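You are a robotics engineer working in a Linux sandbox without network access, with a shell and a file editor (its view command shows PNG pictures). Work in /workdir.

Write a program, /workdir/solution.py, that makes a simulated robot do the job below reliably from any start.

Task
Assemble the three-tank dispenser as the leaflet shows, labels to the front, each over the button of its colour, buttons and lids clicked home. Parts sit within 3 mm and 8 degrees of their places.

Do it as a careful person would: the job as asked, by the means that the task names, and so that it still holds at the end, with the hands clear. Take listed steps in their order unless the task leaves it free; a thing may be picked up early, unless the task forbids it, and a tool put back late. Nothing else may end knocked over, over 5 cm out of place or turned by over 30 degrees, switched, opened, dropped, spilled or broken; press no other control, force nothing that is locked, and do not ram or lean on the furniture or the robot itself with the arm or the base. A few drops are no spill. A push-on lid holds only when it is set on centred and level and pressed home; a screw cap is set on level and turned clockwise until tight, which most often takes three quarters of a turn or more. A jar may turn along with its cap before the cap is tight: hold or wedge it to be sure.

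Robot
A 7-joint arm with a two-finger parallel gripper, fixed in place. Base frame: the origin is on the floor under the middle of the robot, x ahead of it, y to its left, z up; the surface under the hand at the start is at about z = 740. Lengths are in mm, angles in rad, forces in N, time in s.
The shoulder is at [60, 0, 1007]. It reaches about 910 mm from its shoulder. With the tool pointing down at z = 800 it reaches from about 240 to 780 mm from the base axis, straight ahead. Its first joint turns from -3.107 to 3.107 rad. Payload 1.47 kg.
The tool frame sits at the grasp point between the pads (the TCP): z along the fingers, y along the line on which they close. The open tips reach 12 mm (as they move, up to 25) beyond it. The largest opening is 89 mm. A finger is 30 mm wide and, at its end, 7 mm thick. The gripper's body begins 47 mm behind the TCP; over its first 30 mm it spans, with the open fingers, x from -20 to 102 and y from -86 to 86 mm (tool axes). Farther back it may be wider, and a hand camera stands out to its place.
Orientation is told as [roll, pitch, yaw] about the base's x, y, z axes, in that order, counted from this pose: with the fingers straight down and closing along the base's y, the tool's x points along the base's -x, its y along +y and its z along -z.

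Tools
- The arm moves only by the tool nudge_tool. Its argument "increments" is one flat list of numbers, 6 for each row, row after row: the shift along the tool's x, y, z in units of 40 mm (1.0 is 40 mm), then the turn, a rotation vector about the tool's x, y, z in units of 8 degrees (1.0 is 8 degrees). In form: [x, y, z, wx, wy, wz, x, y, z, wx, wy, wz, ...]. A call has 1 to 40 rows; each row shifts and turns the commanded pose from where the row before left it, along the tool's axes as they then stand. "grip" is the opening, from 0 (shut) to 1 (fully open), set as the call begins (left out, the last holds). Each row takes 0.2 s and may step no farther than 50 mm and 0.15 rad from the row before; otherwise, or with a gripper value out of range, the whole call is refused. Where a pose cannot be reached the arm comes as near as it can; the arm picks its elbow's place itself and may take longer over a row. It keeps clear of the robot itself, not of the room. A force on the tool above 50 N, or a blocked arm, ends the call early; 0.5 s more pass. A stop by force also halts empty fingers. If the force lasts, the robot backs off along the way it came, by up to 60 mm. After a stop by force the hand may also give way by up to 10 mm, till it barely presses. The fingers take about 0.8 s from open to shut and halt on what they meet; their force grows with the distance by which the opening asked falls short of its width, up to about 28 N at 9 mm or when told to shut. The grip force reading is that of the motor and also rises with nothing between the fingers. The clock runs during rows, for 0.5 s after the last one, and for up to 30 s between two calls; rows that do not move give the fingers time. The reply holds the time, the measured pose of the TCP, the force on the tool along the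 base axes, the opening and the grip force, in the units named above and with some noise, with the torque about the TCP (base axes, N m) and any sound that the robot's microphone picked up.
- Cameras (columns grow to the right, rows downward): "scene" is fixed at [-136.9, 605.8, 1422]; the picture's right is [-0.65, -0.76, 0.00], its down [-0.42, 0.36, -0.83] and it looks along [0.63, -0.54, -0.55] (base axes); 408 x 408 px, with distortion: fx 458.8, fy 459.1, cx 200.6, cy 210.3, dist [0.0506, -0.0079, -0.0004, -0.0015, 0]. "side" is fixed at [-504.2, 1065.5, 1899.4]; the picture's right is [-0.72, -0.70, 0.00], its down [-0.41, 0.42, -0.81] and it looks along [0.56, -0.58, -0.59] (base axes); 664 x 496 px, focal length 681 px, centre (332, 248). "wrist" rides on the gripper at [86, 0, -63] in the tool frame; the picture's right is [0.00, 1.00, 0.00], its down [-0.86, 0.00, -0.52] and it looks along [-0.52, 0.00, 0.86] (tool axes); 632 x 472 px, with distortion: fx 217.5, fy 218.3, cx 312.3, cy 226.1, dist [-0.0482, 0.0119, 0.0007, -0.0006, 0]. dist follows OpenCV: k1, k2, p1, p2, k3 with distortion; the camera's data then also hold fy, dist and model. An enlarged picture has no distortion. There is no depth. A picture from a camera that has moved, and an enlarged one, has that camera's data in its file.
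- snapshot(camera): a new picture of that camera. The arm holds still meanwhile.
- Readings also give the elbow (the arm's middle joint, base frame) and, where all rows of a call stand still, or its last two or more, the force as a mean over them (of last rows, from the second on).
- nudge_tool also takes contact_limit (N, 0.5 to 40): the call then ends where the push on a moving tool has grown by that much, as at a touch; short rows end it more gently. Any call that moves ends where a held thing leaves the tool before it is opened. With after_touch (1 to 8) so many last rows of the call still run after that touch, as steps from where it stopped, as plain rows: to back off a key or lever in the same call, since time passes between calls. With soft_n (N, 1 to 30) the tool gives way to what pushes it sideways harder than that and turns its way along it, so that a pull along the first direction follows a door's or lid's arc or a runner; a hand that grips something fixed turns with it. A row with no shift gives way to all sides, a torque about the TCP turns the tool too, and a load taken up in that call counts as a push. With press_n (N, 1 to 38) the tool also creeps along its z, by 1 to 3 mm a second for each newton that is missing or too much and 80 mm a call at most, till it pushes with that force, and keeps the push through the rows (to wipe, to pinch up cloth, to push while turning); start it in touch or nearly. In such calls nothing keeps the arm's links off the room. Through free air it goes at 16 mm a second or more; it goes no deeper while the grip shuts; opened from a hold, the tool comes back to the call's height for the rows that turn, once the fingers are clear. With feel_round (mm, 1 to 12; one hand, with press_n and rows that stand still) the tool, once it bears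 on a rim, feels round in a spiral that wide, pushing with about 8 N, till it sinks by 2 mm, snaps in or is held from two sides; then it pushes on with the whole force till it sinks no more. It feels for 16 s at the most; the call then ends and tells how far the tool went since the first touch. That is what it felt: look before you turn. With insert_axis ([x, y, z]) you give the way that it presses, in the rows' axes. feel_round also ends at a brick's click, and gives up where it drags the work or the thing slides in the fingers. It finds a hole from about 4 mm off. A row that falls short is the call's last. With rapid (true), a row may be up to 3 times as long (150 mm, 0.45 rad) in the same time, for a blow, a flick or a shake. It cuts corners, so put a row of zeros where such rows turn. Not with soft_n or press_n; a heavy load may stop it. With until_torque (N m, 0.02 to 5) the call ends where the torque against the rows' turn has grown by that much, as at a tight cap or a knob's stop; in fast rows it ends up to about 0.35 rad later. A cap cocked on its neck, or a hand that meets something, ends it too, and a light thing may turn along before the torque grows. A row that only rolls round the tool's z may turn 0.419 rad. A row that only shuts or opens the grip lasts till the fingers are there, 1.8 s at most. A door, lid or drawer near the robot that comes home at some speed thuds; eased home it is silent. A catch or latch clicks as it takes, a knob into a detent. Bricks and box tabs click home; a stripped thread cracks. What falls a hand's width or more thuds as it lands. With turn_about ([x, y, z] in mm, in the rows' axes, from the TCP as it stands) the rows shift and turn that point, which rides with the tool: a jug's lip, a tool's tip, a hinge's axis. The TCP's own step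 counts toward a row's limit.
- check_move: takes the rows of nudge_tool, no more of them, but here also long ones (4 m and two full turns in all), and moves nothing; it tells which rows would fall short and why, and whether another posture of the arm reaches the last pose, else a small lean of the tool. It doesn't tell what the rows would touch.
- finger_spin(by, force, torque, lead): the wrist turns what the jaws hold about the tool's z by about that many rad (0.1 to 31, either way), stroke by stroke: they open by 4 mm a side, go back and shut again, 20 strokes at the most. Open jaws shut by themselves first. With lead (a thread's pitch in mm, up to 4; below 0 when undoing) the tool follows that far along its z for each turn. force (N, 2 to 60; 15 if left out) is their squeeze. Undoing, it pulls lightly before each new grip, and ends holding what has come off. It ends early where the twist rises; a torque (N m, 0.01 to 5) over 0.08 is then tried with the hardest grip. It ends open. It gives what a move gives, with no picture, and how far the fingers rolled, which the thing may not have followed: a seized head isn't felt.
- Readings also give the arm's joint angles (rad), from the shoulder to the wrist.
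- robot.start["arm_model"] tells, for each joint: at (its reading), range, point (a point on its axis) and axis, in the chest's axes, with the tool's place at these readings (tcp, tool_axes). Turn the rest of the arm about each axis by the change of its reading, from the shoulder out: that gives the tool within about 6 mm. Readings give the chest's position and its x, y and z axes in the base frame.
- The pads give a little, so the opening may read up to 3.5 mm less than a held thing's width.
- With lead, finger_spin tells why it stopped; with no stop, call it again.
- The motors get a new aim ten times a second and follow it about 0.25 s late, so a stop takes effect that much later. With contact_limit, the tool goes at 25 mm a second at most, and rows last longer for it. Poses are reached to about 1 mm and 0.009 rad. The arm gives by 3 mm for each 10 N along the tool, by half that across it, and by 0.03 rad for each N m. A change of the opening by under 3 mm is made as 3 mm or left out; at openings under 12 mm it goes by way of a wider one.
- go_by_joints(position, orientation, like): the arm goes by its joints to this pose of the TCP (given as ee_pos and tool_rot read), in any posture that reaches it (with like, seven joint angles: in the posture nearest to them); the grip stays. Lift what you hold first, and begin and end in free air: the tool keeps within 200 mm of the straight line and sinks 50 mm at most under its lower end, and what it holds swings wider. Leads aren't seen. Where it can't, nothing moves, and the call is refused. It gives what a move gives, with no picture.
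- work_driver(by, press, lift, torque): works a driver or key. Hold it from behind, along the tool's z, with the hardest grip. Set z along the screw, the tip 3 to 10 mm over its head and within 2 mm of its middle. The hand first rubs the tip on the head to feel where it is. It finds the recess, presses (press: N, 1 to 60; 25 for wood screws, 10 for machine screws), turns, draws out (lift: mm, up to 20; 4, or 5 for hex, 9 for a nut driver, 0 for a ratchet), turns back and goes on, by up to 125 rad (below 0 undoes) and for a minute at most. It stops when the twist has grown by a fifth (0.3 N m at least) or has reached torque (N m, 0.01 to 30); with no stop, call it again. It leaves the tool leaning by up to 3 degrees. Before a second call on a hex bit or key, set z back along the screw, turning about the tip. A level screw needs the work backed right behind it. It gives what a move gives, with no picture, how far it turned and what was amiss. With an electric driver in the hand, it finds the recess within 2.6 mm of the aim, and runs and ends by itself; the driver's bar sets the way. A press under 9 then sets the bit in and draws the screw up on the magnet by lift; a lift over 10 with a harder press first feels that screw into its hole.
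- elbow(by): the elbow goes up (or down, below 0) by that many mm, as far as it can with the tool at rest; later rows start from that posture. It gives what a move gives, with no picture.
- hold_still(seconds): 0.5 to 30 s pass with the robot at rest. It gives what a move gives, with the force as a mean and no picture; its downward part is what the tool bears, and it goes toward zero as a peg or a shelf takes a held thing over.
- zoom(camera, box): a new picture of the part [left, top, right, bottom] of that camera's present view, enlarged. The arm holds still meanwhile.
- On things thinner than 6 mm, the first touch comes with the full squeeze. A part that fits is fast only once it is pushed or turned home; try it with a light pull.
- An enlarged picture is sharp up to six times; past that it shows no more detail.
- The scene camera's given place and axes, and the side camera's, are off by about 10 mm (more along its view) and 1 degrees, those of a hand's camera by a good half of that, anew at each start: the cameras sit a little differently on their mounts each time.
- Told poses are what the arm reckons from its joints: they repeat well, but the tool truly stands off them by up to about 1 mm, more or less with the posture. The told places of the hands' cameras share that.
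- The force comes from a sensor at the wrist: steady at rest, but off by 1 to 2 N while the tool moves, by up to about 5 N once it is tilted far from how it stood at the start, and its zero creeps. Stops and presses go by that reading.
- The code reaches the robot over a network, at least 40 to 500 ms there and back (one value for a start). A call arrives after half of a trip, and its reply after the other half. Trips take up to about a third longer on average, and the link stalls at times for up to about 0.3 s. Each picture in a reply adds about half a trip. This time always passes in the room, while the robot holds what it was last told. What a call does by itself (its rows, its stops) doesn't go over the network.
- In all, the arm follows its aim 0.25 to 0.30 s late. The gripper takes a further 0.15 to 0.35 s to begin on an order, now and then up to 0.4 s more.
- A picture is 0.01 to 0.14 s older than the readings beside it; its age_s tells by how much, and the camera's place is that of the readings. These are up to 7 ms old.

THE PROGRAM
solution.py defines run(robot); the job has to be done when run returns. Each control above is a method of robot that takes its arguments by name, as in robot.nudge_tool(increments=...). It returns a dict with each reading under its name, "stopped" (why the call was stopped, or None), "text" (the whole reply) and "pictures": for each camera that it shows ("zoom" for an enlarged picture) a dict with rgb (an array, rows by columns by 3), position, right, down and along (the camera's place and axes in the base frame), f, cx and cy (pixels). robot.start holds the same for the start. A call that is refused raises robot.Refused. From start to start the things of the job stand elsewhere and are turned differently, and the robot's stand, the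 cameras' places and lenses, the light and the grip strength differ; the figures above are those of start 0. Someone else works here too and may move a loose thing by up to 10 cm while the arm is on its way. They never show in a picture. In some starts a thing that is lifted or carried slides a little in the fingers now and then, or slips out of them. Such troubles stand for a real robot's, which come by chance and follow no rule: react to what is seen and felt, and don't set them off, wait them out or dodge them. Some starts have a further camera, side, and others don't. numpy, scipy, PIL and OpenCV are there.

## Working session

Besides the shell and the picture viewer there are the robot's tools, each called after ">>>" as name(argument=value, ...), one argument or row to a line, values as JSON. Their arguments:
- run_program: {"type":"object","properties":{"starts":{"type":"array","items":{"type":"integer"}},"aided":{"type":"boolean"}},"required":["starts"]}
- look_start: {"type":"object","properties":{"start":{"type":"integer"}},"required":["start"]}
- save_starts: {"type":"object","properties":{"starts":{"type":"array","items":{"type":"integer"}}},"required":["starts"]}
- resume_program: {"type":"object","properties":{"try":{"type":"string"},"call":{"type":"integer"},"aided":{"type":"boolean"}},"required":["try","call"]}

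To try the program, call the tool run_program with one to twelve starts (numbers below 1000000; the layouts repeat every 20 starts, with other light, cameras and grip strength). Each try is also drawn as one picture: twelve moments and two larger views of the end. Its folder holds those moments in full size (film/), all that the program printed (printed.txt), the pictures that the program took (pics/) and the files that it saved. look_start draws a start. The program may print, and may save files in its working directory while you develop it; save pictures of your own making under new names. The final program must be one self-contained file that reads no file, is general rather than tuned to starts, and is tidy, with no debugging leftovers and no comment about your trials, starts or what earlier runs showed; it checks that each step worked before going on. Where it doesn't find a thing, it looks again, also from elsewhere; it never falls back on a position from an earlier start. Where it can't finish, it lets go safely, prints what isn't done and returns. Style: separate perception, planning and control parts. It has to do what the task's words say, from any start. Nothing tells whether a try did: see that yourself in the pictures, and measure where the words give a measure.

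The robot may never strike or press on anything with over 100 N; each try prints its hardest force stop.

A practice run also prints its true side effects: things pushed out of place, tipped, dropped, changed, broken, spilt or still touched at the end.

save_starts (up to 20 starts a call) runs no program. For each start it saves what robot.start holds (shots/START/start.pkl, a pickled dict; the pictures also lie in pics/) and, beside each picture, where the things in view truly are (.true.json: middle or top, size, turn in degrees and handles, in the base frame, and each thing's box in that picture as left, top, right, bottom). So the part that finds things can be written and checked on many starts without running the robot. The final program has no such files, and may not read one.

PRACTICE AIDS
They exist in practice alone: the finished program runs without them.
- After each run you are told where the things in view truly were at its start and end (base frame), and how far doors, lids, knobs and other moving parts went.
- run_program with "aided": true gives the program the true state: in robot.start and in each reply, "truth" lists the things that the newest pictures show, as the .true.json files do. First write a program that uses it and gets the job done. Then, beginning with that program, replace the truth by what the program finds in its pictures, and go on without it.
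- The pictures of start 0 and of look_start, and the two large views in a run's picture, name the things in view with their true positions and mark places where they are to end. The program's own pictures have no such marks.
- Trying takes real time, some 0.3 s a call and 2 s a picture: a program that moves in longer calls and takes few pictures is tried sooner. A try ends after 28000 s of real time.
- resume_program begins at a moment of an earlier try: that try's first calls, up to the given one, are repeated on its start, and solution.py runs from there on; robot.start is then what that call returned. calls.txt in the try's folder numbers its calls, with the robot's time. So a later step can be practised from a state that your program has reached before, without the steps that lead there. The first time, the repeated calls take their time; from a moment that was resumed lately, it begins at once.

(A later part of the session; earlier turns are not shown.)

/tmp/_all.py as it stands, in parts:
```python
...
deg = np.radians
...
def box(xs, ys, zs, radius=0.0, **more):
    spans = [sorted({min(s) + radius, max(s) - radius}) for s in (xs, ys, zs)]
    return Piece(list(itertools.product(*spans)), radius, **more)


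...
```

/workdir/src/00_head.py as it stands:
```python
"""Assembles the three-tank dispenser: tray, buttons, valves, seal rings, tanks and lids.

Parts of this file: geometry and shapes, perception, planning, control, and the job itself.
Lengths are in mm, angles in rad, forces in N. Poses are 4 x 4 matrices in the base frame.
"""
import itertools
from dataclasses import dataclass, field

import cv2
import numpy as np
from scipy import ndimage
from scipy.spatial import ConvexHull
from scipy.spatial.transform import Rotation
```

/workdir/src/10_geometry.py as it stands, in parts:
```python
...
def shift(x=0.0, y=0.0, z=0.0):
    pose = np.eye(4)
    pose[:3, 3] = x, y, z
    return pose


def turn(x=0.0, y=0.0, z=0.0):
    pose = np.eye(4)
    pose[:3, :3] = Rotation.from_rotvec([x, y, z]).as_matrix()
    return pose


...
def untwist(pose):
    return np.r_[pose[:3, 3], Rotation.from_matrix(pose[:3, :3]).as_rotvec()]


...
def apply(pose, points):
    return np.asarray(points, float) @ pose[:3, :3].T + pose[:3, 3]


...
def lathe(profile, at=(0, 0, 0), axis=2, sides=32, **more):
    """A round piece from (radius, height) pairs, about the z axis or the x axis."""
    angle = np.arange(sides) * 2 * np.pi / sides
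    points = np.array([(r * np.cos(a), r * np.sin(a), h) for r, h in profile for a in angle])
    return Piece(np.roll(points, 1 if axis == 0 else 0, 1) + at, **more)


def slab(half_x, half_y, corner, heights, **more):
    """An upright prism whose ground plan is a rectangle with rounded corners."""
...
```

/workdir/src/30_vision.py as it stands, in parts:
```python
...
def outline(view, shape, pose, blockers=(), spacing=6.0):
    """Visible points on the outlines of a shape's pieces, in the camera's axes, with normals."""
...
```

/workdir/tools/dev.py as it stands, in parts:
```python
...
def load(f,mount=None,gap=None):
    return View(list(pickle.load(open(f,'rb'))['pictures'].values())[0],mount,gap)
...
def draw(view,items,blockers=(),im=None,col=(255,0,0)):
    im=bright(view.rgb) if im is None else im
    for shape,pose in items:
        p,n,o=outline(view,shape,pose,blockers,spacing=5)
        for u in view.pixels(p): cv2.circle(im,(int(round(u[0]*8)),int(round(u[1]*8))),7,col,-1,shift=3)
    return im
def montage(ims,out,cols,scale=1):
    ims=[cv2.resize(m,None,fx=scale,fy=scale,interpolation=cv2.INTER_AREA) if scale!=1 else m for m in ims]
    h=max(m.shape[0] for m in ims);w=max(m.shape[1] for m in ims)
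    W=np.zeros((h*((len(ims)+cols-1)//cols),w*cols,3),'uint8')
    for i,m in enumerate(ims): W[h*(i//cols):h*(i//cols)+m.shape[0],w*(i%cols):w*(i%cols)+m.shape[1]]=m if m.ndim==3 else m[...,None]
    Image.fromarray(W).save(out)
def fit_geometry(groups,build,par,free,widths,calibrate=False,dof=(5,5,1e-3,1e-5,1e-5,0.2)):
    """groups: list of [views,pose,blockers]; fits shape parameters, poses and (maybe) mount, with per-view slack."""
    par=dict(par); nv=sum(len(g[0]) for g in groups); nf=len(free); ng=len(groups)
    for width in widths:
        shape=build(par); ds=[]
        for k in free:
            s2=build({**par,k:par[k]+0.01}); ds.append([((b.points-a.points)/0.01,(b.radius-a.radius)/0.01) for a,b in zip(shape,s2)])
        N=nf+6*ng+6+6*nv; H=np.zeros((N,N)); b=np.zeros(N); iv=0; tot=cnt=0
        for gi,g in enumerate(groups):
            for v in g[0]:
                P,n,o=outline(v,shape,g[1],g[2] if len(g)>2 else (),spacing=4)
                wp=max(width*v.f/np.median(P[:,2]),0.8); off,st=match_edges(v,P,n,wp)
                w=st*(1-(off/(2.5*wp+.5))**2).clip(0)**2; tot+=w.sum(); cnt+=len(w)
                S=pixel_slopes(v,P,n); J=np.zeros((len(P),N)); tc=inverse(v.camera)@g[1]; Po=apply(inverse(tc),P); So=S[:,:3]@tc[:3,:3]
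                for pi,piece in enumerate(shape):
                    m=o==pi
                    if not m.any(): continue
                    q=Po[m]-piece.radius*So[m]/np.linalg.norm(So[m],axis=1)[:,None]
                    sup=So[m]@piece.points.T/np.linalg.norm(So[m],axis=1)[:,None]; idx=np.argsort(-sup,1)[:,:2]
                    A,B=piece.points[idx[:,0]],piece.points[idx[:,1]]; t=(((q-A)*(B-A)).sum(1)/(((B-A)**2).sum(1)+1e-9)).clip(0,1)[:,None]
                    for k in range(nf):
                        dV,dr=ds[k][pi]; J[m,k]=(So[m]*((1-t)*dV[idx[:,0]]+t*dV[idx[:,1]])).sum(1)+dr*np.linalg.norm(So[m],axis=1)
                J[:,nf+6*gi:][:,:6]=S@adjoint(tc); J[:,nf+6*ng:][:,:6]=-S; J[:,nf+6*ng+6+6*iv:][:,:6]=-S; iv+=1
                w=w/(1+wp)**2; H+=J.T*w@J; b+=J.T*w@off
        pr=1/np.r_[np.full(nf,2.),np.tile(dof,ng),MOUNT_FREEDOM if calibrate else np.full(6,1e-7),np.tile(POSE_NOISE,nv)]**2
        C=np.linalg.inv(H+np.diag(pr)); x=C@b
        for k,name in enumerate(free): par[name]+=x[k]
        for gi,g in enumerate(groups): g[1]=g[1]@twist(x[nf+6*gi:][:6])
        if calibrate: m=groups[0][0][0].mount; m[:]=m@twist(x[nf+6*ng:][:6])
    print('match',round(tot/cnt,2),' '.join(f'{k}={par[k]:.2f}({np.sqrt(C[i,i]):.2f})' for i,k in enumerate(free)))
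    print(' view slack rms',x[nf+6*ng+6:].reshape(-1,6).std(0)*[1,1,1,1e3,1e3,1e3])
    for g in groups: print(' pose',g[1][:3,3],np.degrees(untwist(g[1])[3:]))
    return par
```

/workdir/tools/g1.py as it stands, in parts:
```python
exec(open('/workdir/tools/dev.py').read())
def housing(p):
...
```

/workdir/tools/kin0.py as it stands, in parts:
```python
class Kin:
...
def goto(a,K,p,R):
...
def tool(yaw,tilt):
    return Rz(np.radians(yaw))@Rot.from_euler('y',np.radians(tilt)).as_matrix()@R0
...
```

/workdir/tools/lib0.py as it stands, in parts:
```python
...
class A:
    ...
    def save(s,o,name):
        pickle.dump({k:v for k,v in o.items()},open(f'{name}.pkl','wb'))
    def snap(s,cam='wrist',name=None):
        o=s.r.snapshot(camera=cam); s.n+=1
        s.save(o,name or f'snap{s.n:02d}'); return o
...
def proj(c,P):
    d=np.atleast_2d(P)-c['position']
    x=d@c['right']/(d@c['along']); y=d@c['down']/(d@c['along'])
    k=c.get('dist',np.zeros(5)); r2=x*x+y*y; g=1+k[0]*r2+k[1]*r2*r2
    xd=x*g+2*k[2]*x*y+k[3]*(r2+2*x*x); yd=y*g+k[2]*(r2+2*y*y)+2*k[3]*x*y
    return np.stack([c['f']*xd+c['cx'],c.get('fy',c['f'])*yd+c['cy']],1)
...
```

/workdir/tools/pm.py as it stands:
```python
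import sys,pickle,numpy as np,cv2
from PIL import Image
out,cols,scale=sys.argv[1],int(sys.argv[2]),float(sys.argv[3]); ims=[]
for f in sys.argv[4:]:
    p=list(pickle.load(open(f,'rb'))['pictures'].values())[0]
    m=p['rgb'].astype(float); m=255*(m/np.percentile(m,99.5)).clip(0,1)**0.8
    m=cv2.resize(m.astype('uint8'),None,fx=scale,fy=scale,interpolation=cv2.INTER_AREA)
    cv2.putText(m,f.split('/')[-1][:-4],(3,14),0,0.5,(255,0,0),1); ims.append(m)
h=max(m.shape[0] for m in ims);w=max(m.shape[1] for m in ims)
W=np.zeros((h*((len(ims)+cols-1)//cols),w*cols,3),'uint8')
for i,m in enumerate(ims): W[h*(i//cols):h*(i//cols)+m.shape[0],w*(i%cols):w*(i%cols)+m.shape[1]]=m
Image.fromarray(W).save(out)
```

View /workdir/view/a.png

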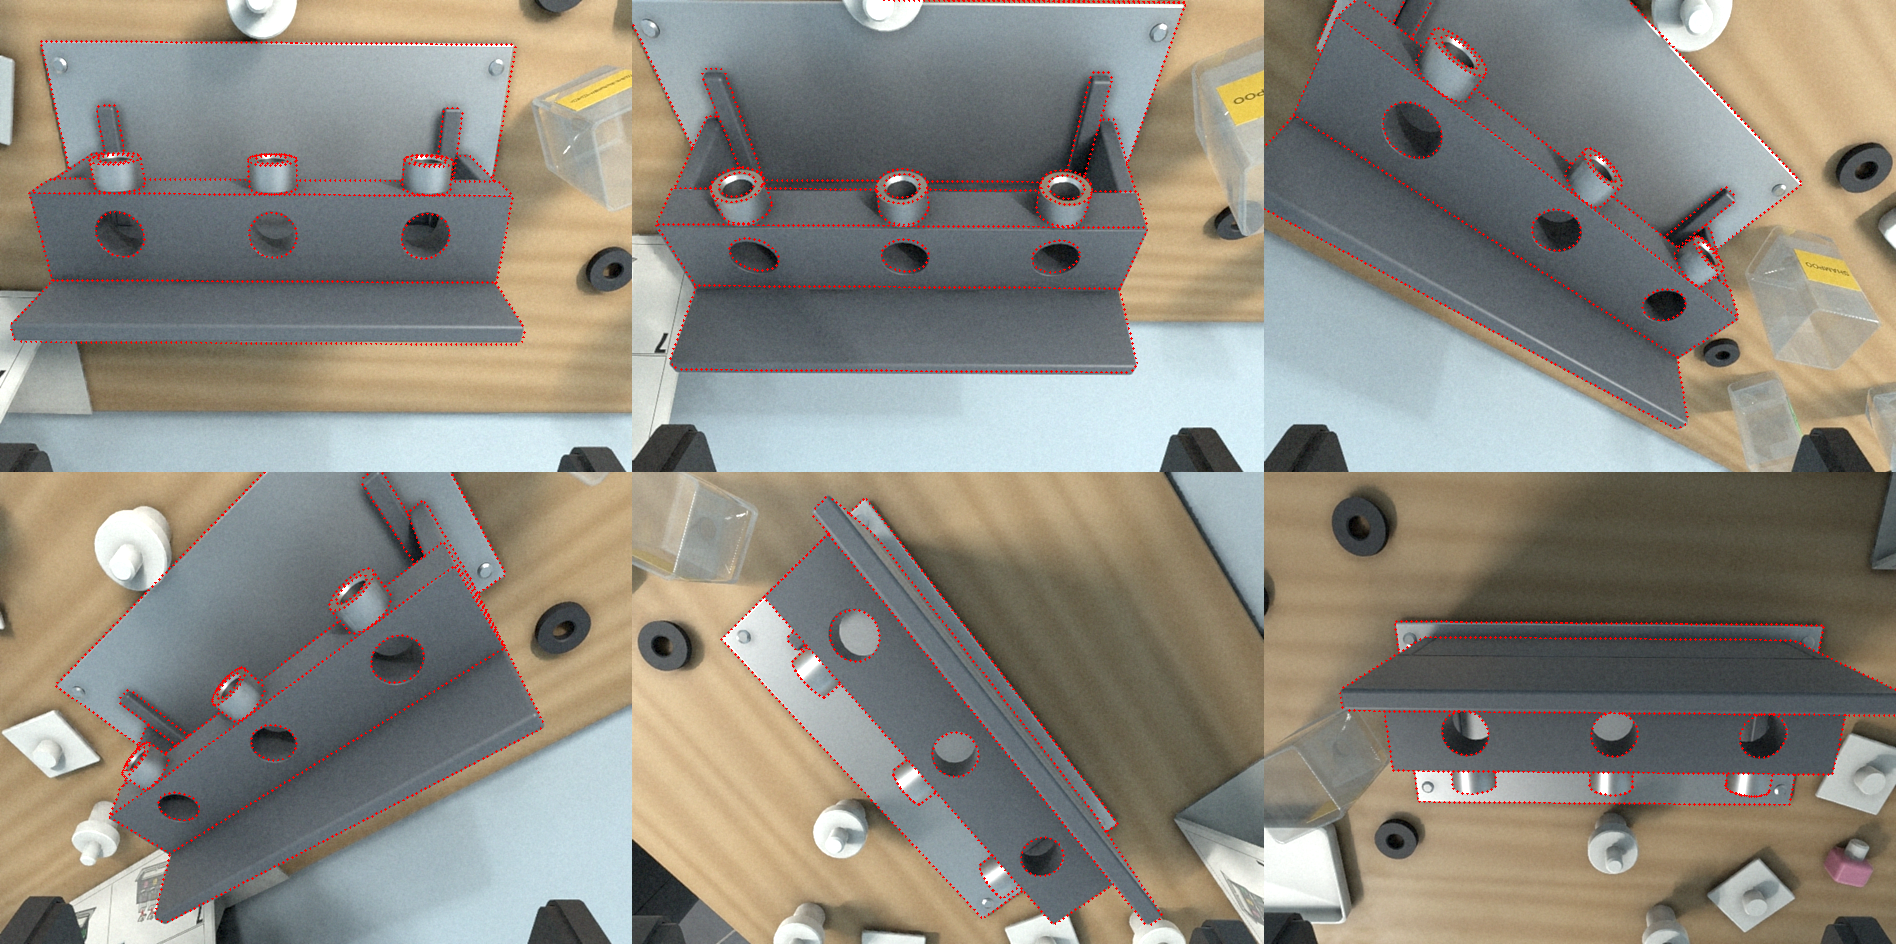

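```bash
cd /workdir; python3 - <<'E'
s=open('tools/dev.py').read()
s=s.replace("def fit_geometry(groups,build,par,","def fit_geometry(groups,par,")
s=s.replace("""        shape=build(par); ds=[]
        for k in free:
            s2=build({**par,k:par[k]+0.01}); ds.append([((b.points-a.points)/0.01,(b.radius-a.radius)/0.01) for a,b in zip(shape,s2)])
""","")
s=s.replace("""            for v in g[0]:
                P,n,o=outline(v,shape,g[1],g[2] if len(g)>2 else (),spacing=4)
""","""            build=g[2]; shape=build(par); ds={}
            for ki,k in enumerate(free):
                if k.split('_')[0]!=build.__name__: continue
                s2=build({**par,k:par[k]+0.01}); ds[ki]=[((b.points-a.points)/0.01,(b.radius-a.radius)/0.01) for a,b in zip(shape,s2)]
            for v in g[0]:
                P,n,o=outline(v,shape,g[1],[(h[2](par),h[1]) for h in groups if h is not g and h[2].__name__=='H' and g[2].__name__!='H'],spacing=4)
                if len(P)<8: iv+=1; continue
""")
s=s.replace("for k in range(nf):\n                        dV","for k in ds:\n                        dV")
s=s.replace("for g in groups: print(' pose',","for g in groups: print(' pose',g[2].__name__,")
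open('tools/dev.py','w').write(s)
E
cat > tools/g2.py <<'E'
exec(open('/workdir/tools/dev.py').read())
def G_(p,n): return type('G',(),{k[len(n)+1:]:v for k,v in p.items() if k.startswith(n+'_')})
def H(p):
    g=G_(p,'H'); s=[box((g.pf,g.pb),(-g.pw,g.pw),(0,g.pt)),
      box((g.sf,g.wf),(-g.w,g.w),(g.sb,g.st)),box((g.sf,g.wf),(-g.w,g.w),(g.st,g.st)),
      box((g.wf,g.wb),(-g.w,g.w),(g.pt,g.wt),1.0)]
    for k in (-1,1):
        s+=[box((g.sf,g.wf),(k*g.wi,k*g.w),(g.pt,g.sb)),box((g.rf,g.wf),(k*g.ri,k*g.ro),(g.pt,g.rt),0.8)]
    for k in (-1,0,1):
        s+=[lathe([(g.hr,g.st)],(0,k*g.pitch,0)),lathe([(g.cr,g.cf),(g.cr,g.sf)],(0,k*g.pitch,g.cz),0),lathe([(g.cr,g.cf)],(0,k*g.pitch,g.cz),0),lathe([(g.ci,g.cf)],(0,k*g.pitch,g.cz),0)]
    return s
def valve(p):
    g=G_(p,'valve'); return [lathe([(g.br-g.bc,0),(g.br,g.bc),(g.br,g.f0)]),lathe([(g.fr,g.f0),(g.fr,g.f1-g.fc),(g.fr-g.fc,g.f1)]),lathe([(g.sr,g.f1),(g.sr,g.top-g.sc),(g.sr-g.sc,g.top)])]
def ring(p):
    g=G_(p,'ring'); return [lathe([(g.r,0),(g.r,g.h)]),lathe([(g.r,g.h)]),lathe([(g.i,g.h)])]
def lid(p):
    g=G_(p,'lid'); return [box((-g.p,g.p),(-g.p,g.p),(0,g.z0)),box((-g.w,g.w),(-g.w,g.w),(g.z0,g.z1),g.r),lathe([(g.k,g.z1),(g.k,g.top-1),(g.k-1,g.top)])]
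def button(p):
    g=G_(p,'button'); return [box((-g.l,g.l),(-g.w,g.w),(0,g.h),g.r),lathe([(g.s,g.l),(g.s,g.e-g.c),(g.s-g.c,g.e)],(0,0,g.h/2),0)]
def tank(p):
    g=G_(p,'tank'); return [slab(g.w,g.w,g.r,(0,g.h),drawn=True),slab(g.w,g.w,g.r,(g.h,)),box((-g.w-.1,-g.w-.1),(-g.lw,g.lw),(g.l0,g.l1))]
def tray(p):
    g=G_(p,'tray'); return [slab(g.x,g.y,g.r,(0,g.h)),box((g.hf,-g.x),(-g.hw,g.hw),(g.h0,g.h1),1.5)]
P=dict(H=dict(pf=-86.8,pb=46.4,pw=143.5,pt=2,sf=-22.5,wf=27,wb=36.7,w=125,sb=69,st=97,wt=148,wi=115,rf=-51,ri=104,ro=113,rt=10,hr=12.8,pitch=82,cr=12.8,cf=-37,cz=83,ci=8.8),
 valve=dict(br=12,bc=1,f0=30,fr=18,f1=42,fc=.8,sr=6,sc=1.5,top=60),ring=dict(r=16,h=8,i=7.5),lid=dict(p=22.5,z0=8,z1=12,w=25.5,r=1.2,k=8,top=25),
 button=dict(l=10,w=13,h=26,r=3.5,s=7,e=22,c=1.2),tank=dict(w=25,r=4,h=90,lw=20,l0=20,l1=50),tray=dict(x=45,y=100,r=8,h=16,hf=-75,hw=7,h0=1,h1=24))
par={f'{a}_{k}':v for a,d in P.items() for k,v in d.items()}
mount=np.load('tools/mount0.npy')
L=lambda n:[load(f,mount) for f in sorted(glob.glob(f'runs/007_start0/{n}z*.pkl'))]
def at(x,y,yaw,back=0): return shift(x,y,740)@turn(z=deg(yaw))@shift(back)
G=[[[load(f'runs/006_start0/hz{i}.pkl',mount) for i in range(10)]+[load(f'runs/007_start0/{n}.pkl',mount) for n in('valve0','valve1','valve2','ring1','ring2','tanky0','tanky1','tanky2','tanky3','lid1','lid2')],at(551,-56,-.24),H],
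 [L('valve')[:3],at(444,-61,0),valve],[L('ring')[:3],at(433,106,0),ring],[L('lid'),at(385,-176,-136),lid],[L('button'),at(422,-248,-13,-6),button],[L('tank'),at(541,374,-31),tank],[L('tanky'),at(508,134,25),tank],[L('tray'),at(389,252,0,15),tray]]
fixed='valve_fr valve_top ring_r ring_h lid_w lid_top button_w button_h tank_w tank_h tray_y tray_h1'.split()
par=fit_geometry(G,par,[],[2,2,1.5,1.5],True)
par=fit_geometry(G,par,[k for k in par if k not in fixed],[2,2,1.5,1.5,1,1,1,.7,.7,.5,.5,.4,.4,.3,.3],True)
print(untwist(mount)*[1,1,1,57.3,57.3,57.3]); np.save('tools/mount1.npy',mount)
montage([draw(v,[(g[2](par),g[1])]) for g in G[1:] for v in g[0][1:3]]+[draw(G[-1][0][3],[(tray(par),G[-1][1])]),draw(G[4][0][3],[(button(par),G[4][1])])],'view/a.png',4,.75)
E
time python3 tools/g2.py
```

```text
match 0.82 
 view slack rms [0.21 0.24 0.35 0.45 0.34 0.15]
 pose H [551.5 -56.3 740. ] [-0.   -0.   -0.31]
 pose valve [444.94 -61.59 740.  ] [-0.   -0.    4.28]
 pose ring [433.76 105.73 740.  ] [ 0.   -0.   -1.83]
 pose lid [ 385.7  -176.64  740.  ] [   0.     -0.   -135.76]
 pose button [ 417.14 -247.39  740.  ] [  0.     0.   -13.55]
 pose tank [541.84 374.84 740.  ] [ -0.     0.   -31.39]
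 pose tank [508.9  134.02 740.  ] [-0.   -0.   25.15]
 pose tray [404.55 252.02 740.  ] [-0.   -0.   -0.09]
match 0.72 H_pf=-84.60(0.09) H_pb=45.34(0.10) H_pw=140.00(0.12) H_pt=4.98(0.26) H_sf=-21.78(0.05) H_wf=26.56(0.06) H_wb=36.02(0.07) H_w=122.12(0.08) H_sb=70.29(0.20) H_st=97.65(0.16) H_wt=147.88(0.16) H_wi=112.59(0.21) H_rf=-49.30(0.18) H_ri=101.29(0.13) H_ro=112.29(0.15) H_rt=11.62(0.37) H_hr=12.31(0.03) H_pitch=80.29(0.06) H_cr=12.52(0.04) H_cf=-35.99(0.06) H_cz=84.02(0.17) H_ci=8.74(0.10) valve_br=12.10(0.07) valve_bc=2.01(0.37) valve_f0=29.96(0.34) valve_f1=42.14(0.36) valve_fc=0.85(0.21) valve_sr=5.98(0.04) valve_sc=1.14(0.34) ring_i=6.45(0.03) lid_p=21.08(2.00) lid_z0=5.23(0.23) lid_z1=11.13(0.24) lid_r=1.79(0.21) lid_k=8.49(0.06) button_l=10.00(0.03) button_r=3.97(0.09) button_s=7.09(0.03) button_e=22.18(0.09) button_c=1.66(0.15) tank_r=4.39(0.08) tank_lw=20.18(0.13) tank_l0=29.02(0.20) tank_l1=41.54(0.19) tray_x=45.22(0.05) tray_r=8.18(0.29) tray_h=15.59(0.15) tray_hf=-74.93(0.17) tray_hw=6.76(0.13) tray_h0=0.66(0.29)
 view slack rms [0.12 0.13 0.27 0.4  0.38 0.3 ]
 pose H [550.76 -55.58 740.  ] [-0.  -0.  -0.1]
 pose valve [444.9  -61.52 740.  ] [-0. -0.  5.]
 pose ring [433.68 105.73 740.  ] [ 0.   -0.   -3.38]
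 pose lid [ 386.59 -177.12  740.  ] [  -0.      0.   -135.81]
 pose button [ 417.02 -247.28  740.  ] [ -0.    -0.   -13.24]
 pose tank [541.83 374.8  740.  ] [  0.    -0.   -31.29]
 pose tank [508.91 134.19 740.  ] [-0.   -0.   25.44]
 pose tray [404.46 252.33 740.  ] [-0.   -0.    0.19]
[ 1.59  4.14  5.24  0.11  0.22 -0.39]
real	0m17.364s
user	0m31.939s
sys	0m0.539s
```

View /workdir/view/a.png

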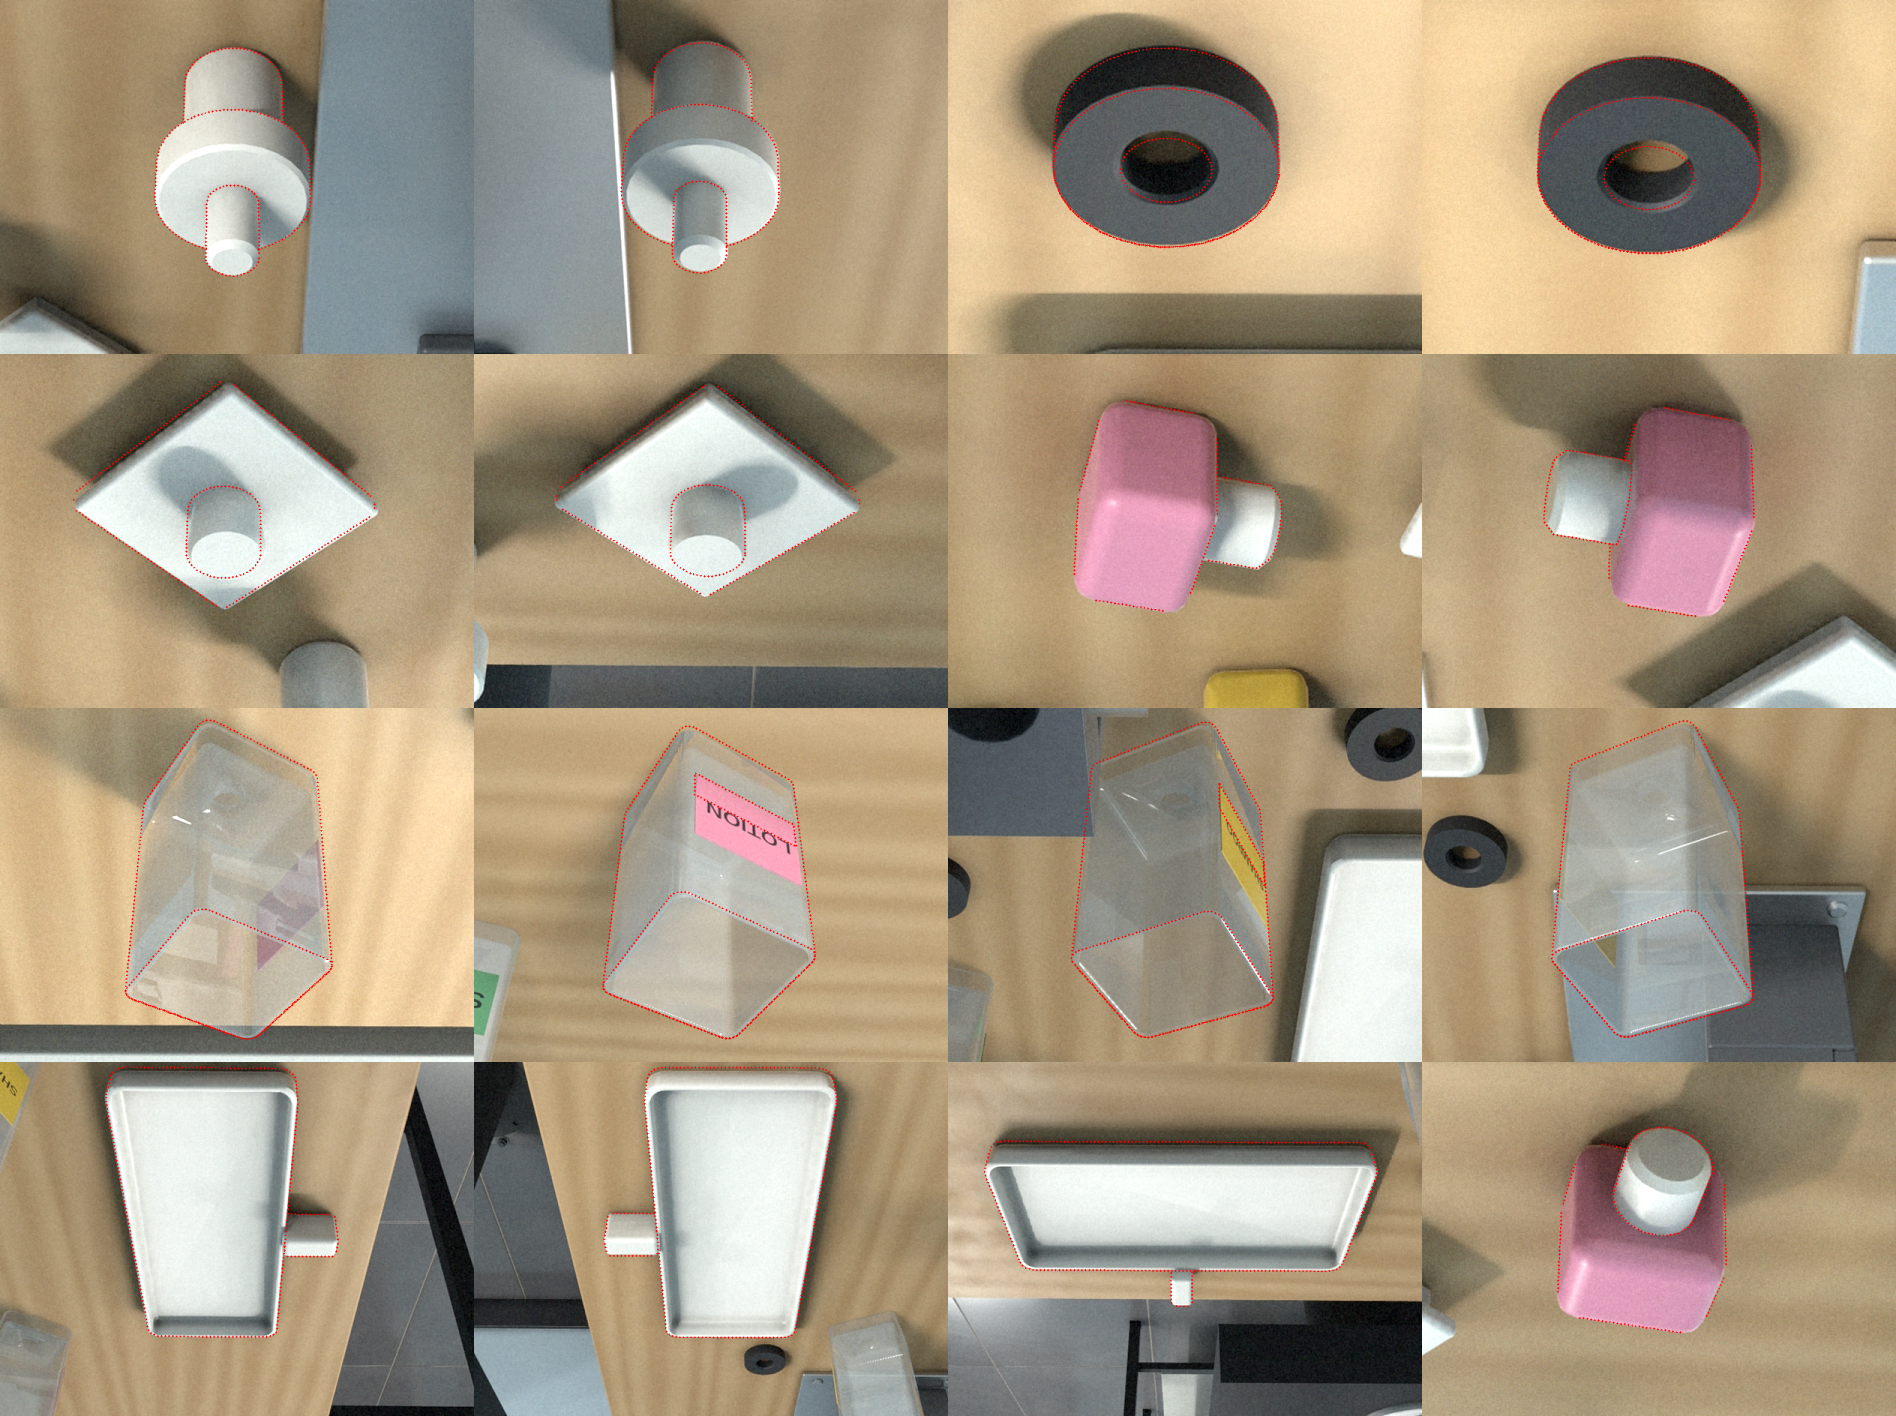

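```bash
cd /workdir; python3 - <<'E'
s=open('tools/g2.py').read()
s=s.replace("lathe([(g.i,g.h)])]","lathe([(g.i,g.iz)])]").replace("ring=dict(r=16,h=8,i=7.5)","ring=dict(r=16,h=8,i=6.4,iz=7)").replace("l0=20,l1=50","l0=29,l1=60").replace("z0=8,z1=12,w=25.5,r=1.2,k=8","z0=9,z1=13,w=25.5,r=1.2,k=8.5")
s=s.replace("H=dict(pf=-86.8,pb=46.4,pw=143.5,pt=2,sf=-22.5,wf=27,wb=36.7,w=125,sb=69,st=97,wt=148,wi=115,rf=-51,ri=104,ro=113,rt=10,hr=12.8,pitch=82,cr=12.8,cf=-37,cz=83,ci=8.8)","H=dict(pf=-84.6,pb=45.4,pw=140,pt=4,sf=-22,wf=26.5,wb=36,w=122,sb=70,st=98,wt=148,wi=112,rf=-49.3,ri=101.3,ro=112,rt=12,hr=12.3,pitch=80,cr=12.5,cf=-36,cz=84,ci=8.7)").replace("mount0","mount1")
s=s.replace("at(551,-56,-.24)","at(550.8,-55.6,-.1)").replace("[2,2,1.5,1.5,1,1,1,.7,.7,.5,.5,.4,.4,.3,.3]","[1,1,1,.7,.7,.5,.5,.4,.4,.3,.3,.3,.3]").replace("[2,2,1.5,1.5],True","[1.5,1,1,.7],True")
s=s.replace("fixed='","fixed='H_pitch H_pw ")
open('tools/g2.py','w').write(s)
E
python3 tools/g2.py | head -24 | tail -12
cat src/00_head.py src/10_geometry.py tools/lib0.py tools/kin0.py > solution.py; cat >> solution.py <<'E'
def run(robot):
    a=A(robot);K=Kin(robot.start)
    up=a.upd; a.upd=lambda o,v=False:up(o,False)
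    T=robot.start['truth']
    # rough table frame from the start picture
    c=robot.start['pictures']['wrist']; rgb=cv2.GaussianBlur(c['rgb'].astype(float),(0,0),1.5)+8
    wood=(np.log(rgb[...,0]/rgb[...,2])>0.3)&(np.log(rgb[...,0]/rgb[...,1])>0.08)
    wood=cv2.morphologyEx(wood.astype('uint8'),cv2.MORPH_OPEN,np.ones((3,3)))
    g=np.stack(np.meshgrid(np.arange(-300,1100,5),np.arange(-1000,1000,5),[740]),-1).reshape(-1,3)
    u=proj({**c,'dist':np.zeros(5)},g); ok=(((g-c['position'])@c['along'])>50)&(u[:,0]>0)&(u[:,0]<631)&(u[:,1]>0)&(u[:,1]<471)
    u=proj(c,g[ok]).clip(0,[631,471]).astype(int); m=np.zeros(len(g),bool); m[ok]=wood[u[:,1],u[:,0]]>0
    lab,n=ndimage.label(m.reshape(400,280)); big=(lab==np.bincount(lab.ravel())[1:].argmax()+1).ravel()
    pts=g[big][:,:2]; w=[np.ptp(np.percentile(pts@[np.cos(t),np.sin(t)],[.5,99.5])) for t in np.radians(np.arange(-70,70))]
    yaw=np.argmin(w)-70; F=turn(z=deg(yaw)); x0,x1=np.percentile(pts@F[:2,0],[.5,99.5]); print('table',yaw,x0,x1)
    i=0
    for x,ys in ((x0+130,(-520,-300,-80,140,360)),(x1-120,(330,130,-60,-250))):
        for y in ys:
            C=apply(F,[x,y,1160]); R=tool(yaw+180,31)
            if goto(a,K,C-R@[86,0,-64],R): a.snap(name=f's{i}')
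            i+=1
    C=apply(F,[x0+130,-350,1080]); R=tool(yaw-25,-15)
    if goto(a,K,C,R): a.snap(name=f's{i}')
E
```

```text
 pose tray [404.5  252.43 740.  ] [ 0.   -0.    0.18]
match 0.69 H_pf=-84.50(0.07) H_pb=45.29(0.09) H_pt=4.85(0.17) H_sf=-21.72(0.05) H_wf=26.54(0.06) H_wb=35.97(0.07) H_w=121.90(0.05) H_sb=70.39(0.18) H_st=97.79(0.14) H_wt=147.91(0.15) H_wi=112.40(0.20) H_rf=-49.19(0.19) H_ri=101.34(0.11) H_ro=112.04(0.14) H_rt=11.72(0.35) H_hr=12.27(0.03) H_cr=12.49(0.04) H_cf=-35.90(0.06) H_cz=84.18(0.15) H_ci=8.68(0.09) valve_br=12.09(0.07) valve_bc=2.56(0.38) valve_f0=30.37(0.35) valve_f1=42.58(0.37) valve_fc=0.95(0.24) valve_sr=5.97(0.04) valve_sc=0.85(0.35) ring_i=6.40(2.00) ring_iz=7.00(2.00) lid_p=21.48(0.10) lid_z0=10.36(0.90) lid_z1=11.06(0.86) lid_r=1.01(0.65) lid_k=8.50(0.08) button_l=9.96(0.03) button_r=3.86(0.10) button_s=7.08(0.04) button_e=22.18(0.09) button_c=1.78(0.15) tank_r=4.61(0.09) tank_lw=20.01(0.09) tank_l0=28.33(0.20) tank_l1=61.56(0.16) tray_x=45.19(0.05) tray_r=8.08(0.30) tray_h=15.55(0.15) tray_hf=-74.86(0.17) tray_hw=6.77(0.13) tray_h0=0.73(0.30)
 view slack rms [0.12 0.13 0.26 0.39 0.37 0.32]
 pose H [550.65 -55.54 740.  ] [-0.   -0.   -0.14]
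 pose valve [444.9  -61.46 740.  ] [ 0.   -0.    3.36]
 pose ring [433.68 105.73 740.  ] [ 0.   -0.   -0.85]
 pose lid [ 386.01 -174.79  740.  ] [  -0.     -0.   -135.78]
 pose button [ 416.98 -247.16  740.  ] [ -0.   -0.  -13.3]
 pose tank [543.44 375.83 740.  ] [ -0.     0.   -31.04]
 pose tank [508.98 134.25 740.  ] [ 0.   -0.   25.39]
 pose tray [404.38 252.33 740.  ] [ 0.   -0.    0.15]
[ 1.47  4.08  5.6   0.09  0.23 -0.34]
```

>>> run_program(
  starts=[6,7,11],
  aided=true,
)

```text
start 6: the program ran to its end; ended at 30 s after 20 calls; force stops 0; side effects: none; picture: runs/008_start6/film.png
truly, at the start (base frame, mm): drip tray middle [398.0, 239.0, 752.0], turned -93.0 degrees; seal ring middle [527.0, 283.0, 744.0], turned 166.0 degrees; green label tank middle [627.0, 348.0, 785.0], turned -61.0 degrees; valve middle [521.0, -356.0, 770.0], turned -84.0 degrees; seal ring middle [647.0, 80.0, 744.0], turned -80.0 degrees; yellow label tank middle [622.0, 184.0, 785.0], turned -93.0 degrees; valve middle [344.0, -486.0, 770.0], turned -148.0 degrees; seal ring middle [326.0, 17.0, 744.0], turned -147.0 degrees; pink label tank middle [619.0, 441.0, 785.0], turned -172.0 degrees; green push button middle [334.0, -270.0, 753.0], turned -121.0 degrees; tank lid middle [505.0, -223.0, 752.0], turned -131.0 degrees; yellow push button middle [290.0, -373.0, 753.0], turned -95.0 degrees; tank lid middle [438.0, -314.0, 752.0], turned -91.0 degrees; pink push button middle [330.0, -67.0, 753.0], turned -95.0 degrees; tank lid middle [454.0, -382.0, 752.0], turned -93.0 degrees
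truly, at the end (base frame, mm): drip tray middle [398.0, 239.0, 752.0], turned -93.0 degrees; seal ring middle [527.0, 283.0, 744.0], turned 166.0 degrees; green label tank middle [627.0, 348.0, 785.0], turned -61.0 degrees; valve middle [521.0, -356.0, 770.0], turned -84.0 degrees; seal ring middle [647.0, 80.0, 744.0], turned -80.0 degrees; yellow label tank middle [622.0, 184.0, 785.0], turned -93.0 degrees; valve middle [344.0, -486.0, 770.0], turned -148.0 degrees; seal ring middle [326.0, 17.0, 744.0], turned -147.0 degrees; pink label tank middle [619.0, 441.0, 785.0], turned -172.0 degrees; green push button middle [334.0, -270.0, 753.0], turned -121.0 degrees; tank lid middle [505.0, -223.0, 752.0], turned -131.0 degrees; yellow push button middle [290.0, -373.0, 753.0], turned -95.0 degrees; tank lid middle [438.0, -314.0, 752.0], turned -91.0 degrees; pink push button middle [330.0, -67.0, 753.0], turned -95.0 degrees; tank lid middle [454.0, -382.0, 752.0], turned -93.0 degrees; dispenser leaflet middle [633.0, -298.0, 888.0], turned -89.0 degrees
table 0 265.0 688.2250000000022
goto [ 354. -520. 1061.] [  0.  31. 180.] [-1.317  0.241  0.099  1.59   0.528  1.166 -1.4  ]
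goto [ 354. -300. 1061.] [  0.  31. 180.] [-1.028 -0.445  0.022  2.335  0.55   1.014 -1.248]
goto [ 354.  -80. 1061.] [  0.  31. 180.] [-0.311 -1.066 -0.057  2.738  0.157  0.963 -0.408]
goto [ 354.  140. 1061.] [  0.  31. 180.] [ 0.319 -0.957  0.227  2.676 -0.079  0.928  0.528]
goto [ 354.  360. 1061.] [  0.  31. 180.] [ 1.044 -0.263  0.036  2.172 -0.547  1.029  1.319]
goto [ 527.  330. 1061.] [  0.  31. 180.] [ 0.691  0.014  0.03   1.918 -0.473  0.844  0.974]
goto [ 527.  130. 1061.] [  0.  31. 180.] [ 0.186 -0.341  0.124  2.314 -0.194  0.658  0.437]
goto [ 527.  -60. 1061.] [  0.  31. 180.] [-0.079 -0.4   -0.066  2.373  0.084  0.634 -0.202]
goto [ 527. -250. 1061.] [  0.  31. 180.] [-0.447 -0.153 -0.126  2.114  0.393  0.754 -0.807]
goto [ 395. -350. 1080.] [  0. -15. -25.] [-0.842 -0.175 -0.009  1.979  0.116  1.1    2.686]

start 7: the program ran to its end; ended at 33 s after 20 calls; force stops 0; side effects: none; picture: runs/008_start7/film.png
truly, at the start (base frame, mm): drip tray middle [74.0, 513.0, 752.0], turned -76.0 degrees; valve middle [719.0, -133.0, 770.0], turned 161.0 degrees; seal ring middle [488.0, 470.0, 744.0], turned 170.0 degrees; green label tank middle [280.0, 431.0, 785.0], turned -23.0 degrees; valve middle [397.0, 190.0, 770.0], turned -152.0 degrees; yellow label tank middle [376.0, 469.0, 785.0], turned -31.0 degrees; valve middle [630.0, -113.0, 770.0], turned -118.0 degrees; seal ring middle [155.0, 677.0, 744.0], turned -31.0 degrees; pink label tank middle [337.0, 581.0, 785.0], turned -51.0 degrees; green push button middle [521.0, 20.0, 753.0], turned -33.0 degrees; tank lid middle [565.0, 118.0, 752.0], turned -50.0 degrees; yellow push button middle [595.0, -45.0, 753.0], turned -29.0 degrees; tank lid middle [611.0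, 57.0, 752.0], turned -48.0 degrees; pink push button middle [483.0, 63.0, 753.0], turned -53.0 degrees; tank lid middle [688.0, -51.0, 752.0], turned -57.0 degrees
truly, at the end (base frame, mm): drip tray middle [74.0, 513.0, 752.0], turned -76.0 degrees; valve middle [719.0, -133.0, 770.0], turned 161.0 degrees; seal ring middle [488.0, 470.0, 744.0], turned 170.0 degrees; green label tank middle [280.0, 431.0, 785.0], turned -23.0 degrees; valve middle [397.0, 190.0, 770.0], turned -152.0 degrees; yellow label tank middle [376.0, 469.0, 785.0], turned -31.0 degrees; valve middle [630.0, -113.0, 770.0], turned -118.0 degrees; seal ring middle [155.0, 677.0, 744.0], turned -31.0 degrees; pink label tank middle [337.0, 581.0, 785.0], turned -51.0 degrees; green push button middle [521.0, 20.0, 753.0], turned -33.0 degrees; tank lid middle [565.0, 118.0, 752.0], turned -50.0 degrees; yellow push button middle [595.0, -45.0, 753.0], turned -29.0 degrees; tank lid middle [611.0, 57.0, 752.0], turned -48.0 degrees; pink push button middle [483.0, 63.0, 753.0], turned -53.0 degrees; tank lid middle [688.0, -51.0, 752.0], turned -57.0 degrees; dispenser leaflet middle [786.0, 101.0, 888.0], turned -55.0 degrees
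table 35 283.0674378877516 658.0007703988816
goto [ 603. -212. 1061.] [   0.   31. -145.] [-0.578  0.164  0.039  1.697  0.546  1.107 -1.357]
goto [ 477.  -32. 1061.] [   0.   31. -145.] [-0.343 -0.487  0.07   2.377  0.55   0.96  -1.141]
goto [ 351.  148. 1061.] [   0.   31. -145.] [ 4.170e-01 -9.830e-01 -2.000e-03  2.716e+00  1.270e-01  8.800e-01
 -2.500e-01]
goto [ 225.  328. 1061.] [   0.   31. -145.] [ 0.938 -0.77   0.26   2.581 -0.129  0.85   0.622]
goto [  98.  508. 1061.] [   0.   31. -145.] [ 1.606 -0.113  0.063  2.027 -0.548  1.015  1.303]
goto [ 218.  556. 1061.] [   0.   31. -145.] [ 1.435  0.05  -0.024  1.87  -0.495  0.889  1.052]
goto [ 333.  392. 1061.] [   0.   31. -145.] [ 0.859 -0.359  0.156  2.322 -0.24   0.687  0.556]
goto [ 442.  236. 1061.] [   0.   31. -145.] [ 0.577 -0.483 -0.031  2.44   0.032  0.644 -0.086]
goto [ 551.   80. 1061.] [   0.   31. -145.] [ 0.101 -0.269 -0.023  2.232  0.389  0.74  -0.764]
goto [ 539.  -50. 1080.] [ -0. -15.  10.] [-0.147 -0.191  0.009  1.998  0.092  1.086  2.796]

start 11: the program ran to its end; ended at 26 s after 19 calls; force stops 0; side effects: none; picture: runs/008_start11/film.png
truly, at the start (base frame, mm): drip tray middle [318.0, 309.0, 752.0], turned -108.0 degrees; seal ring middle [587.0, 78.0, 744.0], turned 130.0 degrees; green label tank middle [509.0, 313.0, 785.0], turned -159.0 degrees; valve middle [426.0, -413.0, 770.0], turned 139.0 degrees; seal ring middle [289.0, 127.0, 744.0], turned -179.0 degrees; yellow label tank middle [466.0, 200.0, 785.0], turned -83.0 degrees; valve middle [402.0, -513.0, 770.0], turned 111.0 degrees; seal ring middle [551.0, 134.0, 744.0], turned 86.0 degrees; pink label tank middle [506.0, 449.0, 785.0], turned 133.0 degrees; green push button middle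 [244.0, -278.0, 753.0], turned -85.0 degrees; tank lid middle [387.0, -178.0, 752.0], turned -110.0 degrees; yellow push button middle [287.0, -369.0, 753.0], turned -69.0 degrees; tank lid middle [413.0, -269.0, 752.0], turned -175.0 degrees; pink push button middle [273.0, -197.0, 753.0], turned -89.0 degrees; tank lid middle [335.0, -278.0, 752.0], turned -67.0 degrees; short peg middle [268.0, 694.0, 767.0], turned -90.0 degrees
truly, at the end (base frame, mm): drip tray middle [318.0, 309.0, 752.0], turned -108.0 degrees; seal ring middle [587.0, 78.0, 744.0], turned 130.0 degrees; green label tank middle [509.0, 313.0, 785.0], turned -159.0 degrees; valve middle [426.0, -413.0, 770.0], turned 139.0 degrees; seal ring middle [289.0, 127.0, 744.0], turned -179.0 degrees; yellow label tank middle [466.0, 200.0, 785.0], turned -83.0 degrees; valve middle [402.0, -513.0, 770.0], turned 111.0 degrees; seal ring middle [551.0, 134.0, 744.0], turned 86.0 degrees; pink label tank middle [506.0, 449.0, 785.0], turned 133.0 degrees; green push button middle [244.0, -278.0, 753.0], turned -85.0 degrees; tank lid middle [387.0, -178.0, 752.0], turned -110.0 degrees; yellow push button middle [287.0, -369.0, 753.0], turned -69.0 degrees; tank lid middle [413.0, -269.0, 752.0], turned -175.0 degrees; pink push button middle [273.0, -197.0, 753.0], turned -89.0 degrees; tank lid middle [335.0, -278.0, 752.0], turned -67.0 degrees; dispenser leaflet middle [551.0, -281.0, 888.0], turned -92.0 degrees
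table 1 211.17311120349473 655.8047146392264
goto [ 309. -515. 1061.] [   0.   31. -179.] [-1.358  0.185  0.052  1.654  0.552  1.214 -1.499]
goto [ 306. -295. 1061.] [   0.   31. -179.] [-1.13  -0.537 -0.004  2.392  0.55   1.113 -1.356]
goto [ 302.  -75. 1061.] [   0.   31. -179.] [-0.42  -1.294 -0.06   2.796  0.194  1.156 -0.503]
refused it found no way there; nothing moved
goto [ 298.  145. 1061.] [   0.   31. -179.] [ 0.436 -1.148  0.256  2.733 -0.06   1.082  0.597]
goto [ 294.  365. 1061.] [   0.   31. -179.] [ 1.176 -0.33   0.053  2.222 -0.549  1.108  1.424]
goto [ 489.  339. 1061.] [   0.   31. -179.] [ 0.752 -0.06   0.035  1.998 -0.49   0.859  1.028]
goto [ 493.  139. 1061.] [   0.   31. -179.] [ 0.304 -0.445  0.061  2.399 -0.238  0.688  0.493]
goto [ 496.  -51. 1061.] [   0.   31. -179.] [-0.062 -0.518 -0.074  2.464  0.07   0.661 -0.198]
goto [ 499. -241. 1061.] [   0.   31. -179.] [-0.627 -0.242  0.021  2.197  0.448  0.783 -0.878]
goto [ 347. -344. 1080.] [ -0. -15. -24.] [-0.911 -0.291 -0.02   2.087  0.135  1.119  2.584]
```

```bash
cd /workdir; d=$(ls -d runs/*start6 | tail -1); echo $d;  python3 tools/pm.py view/a.png 4 0.75 $d/s*.pkl $(ls -d runs/*start7|tail -1)/s[27].pkl
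```

```text
runs/008_start6
```

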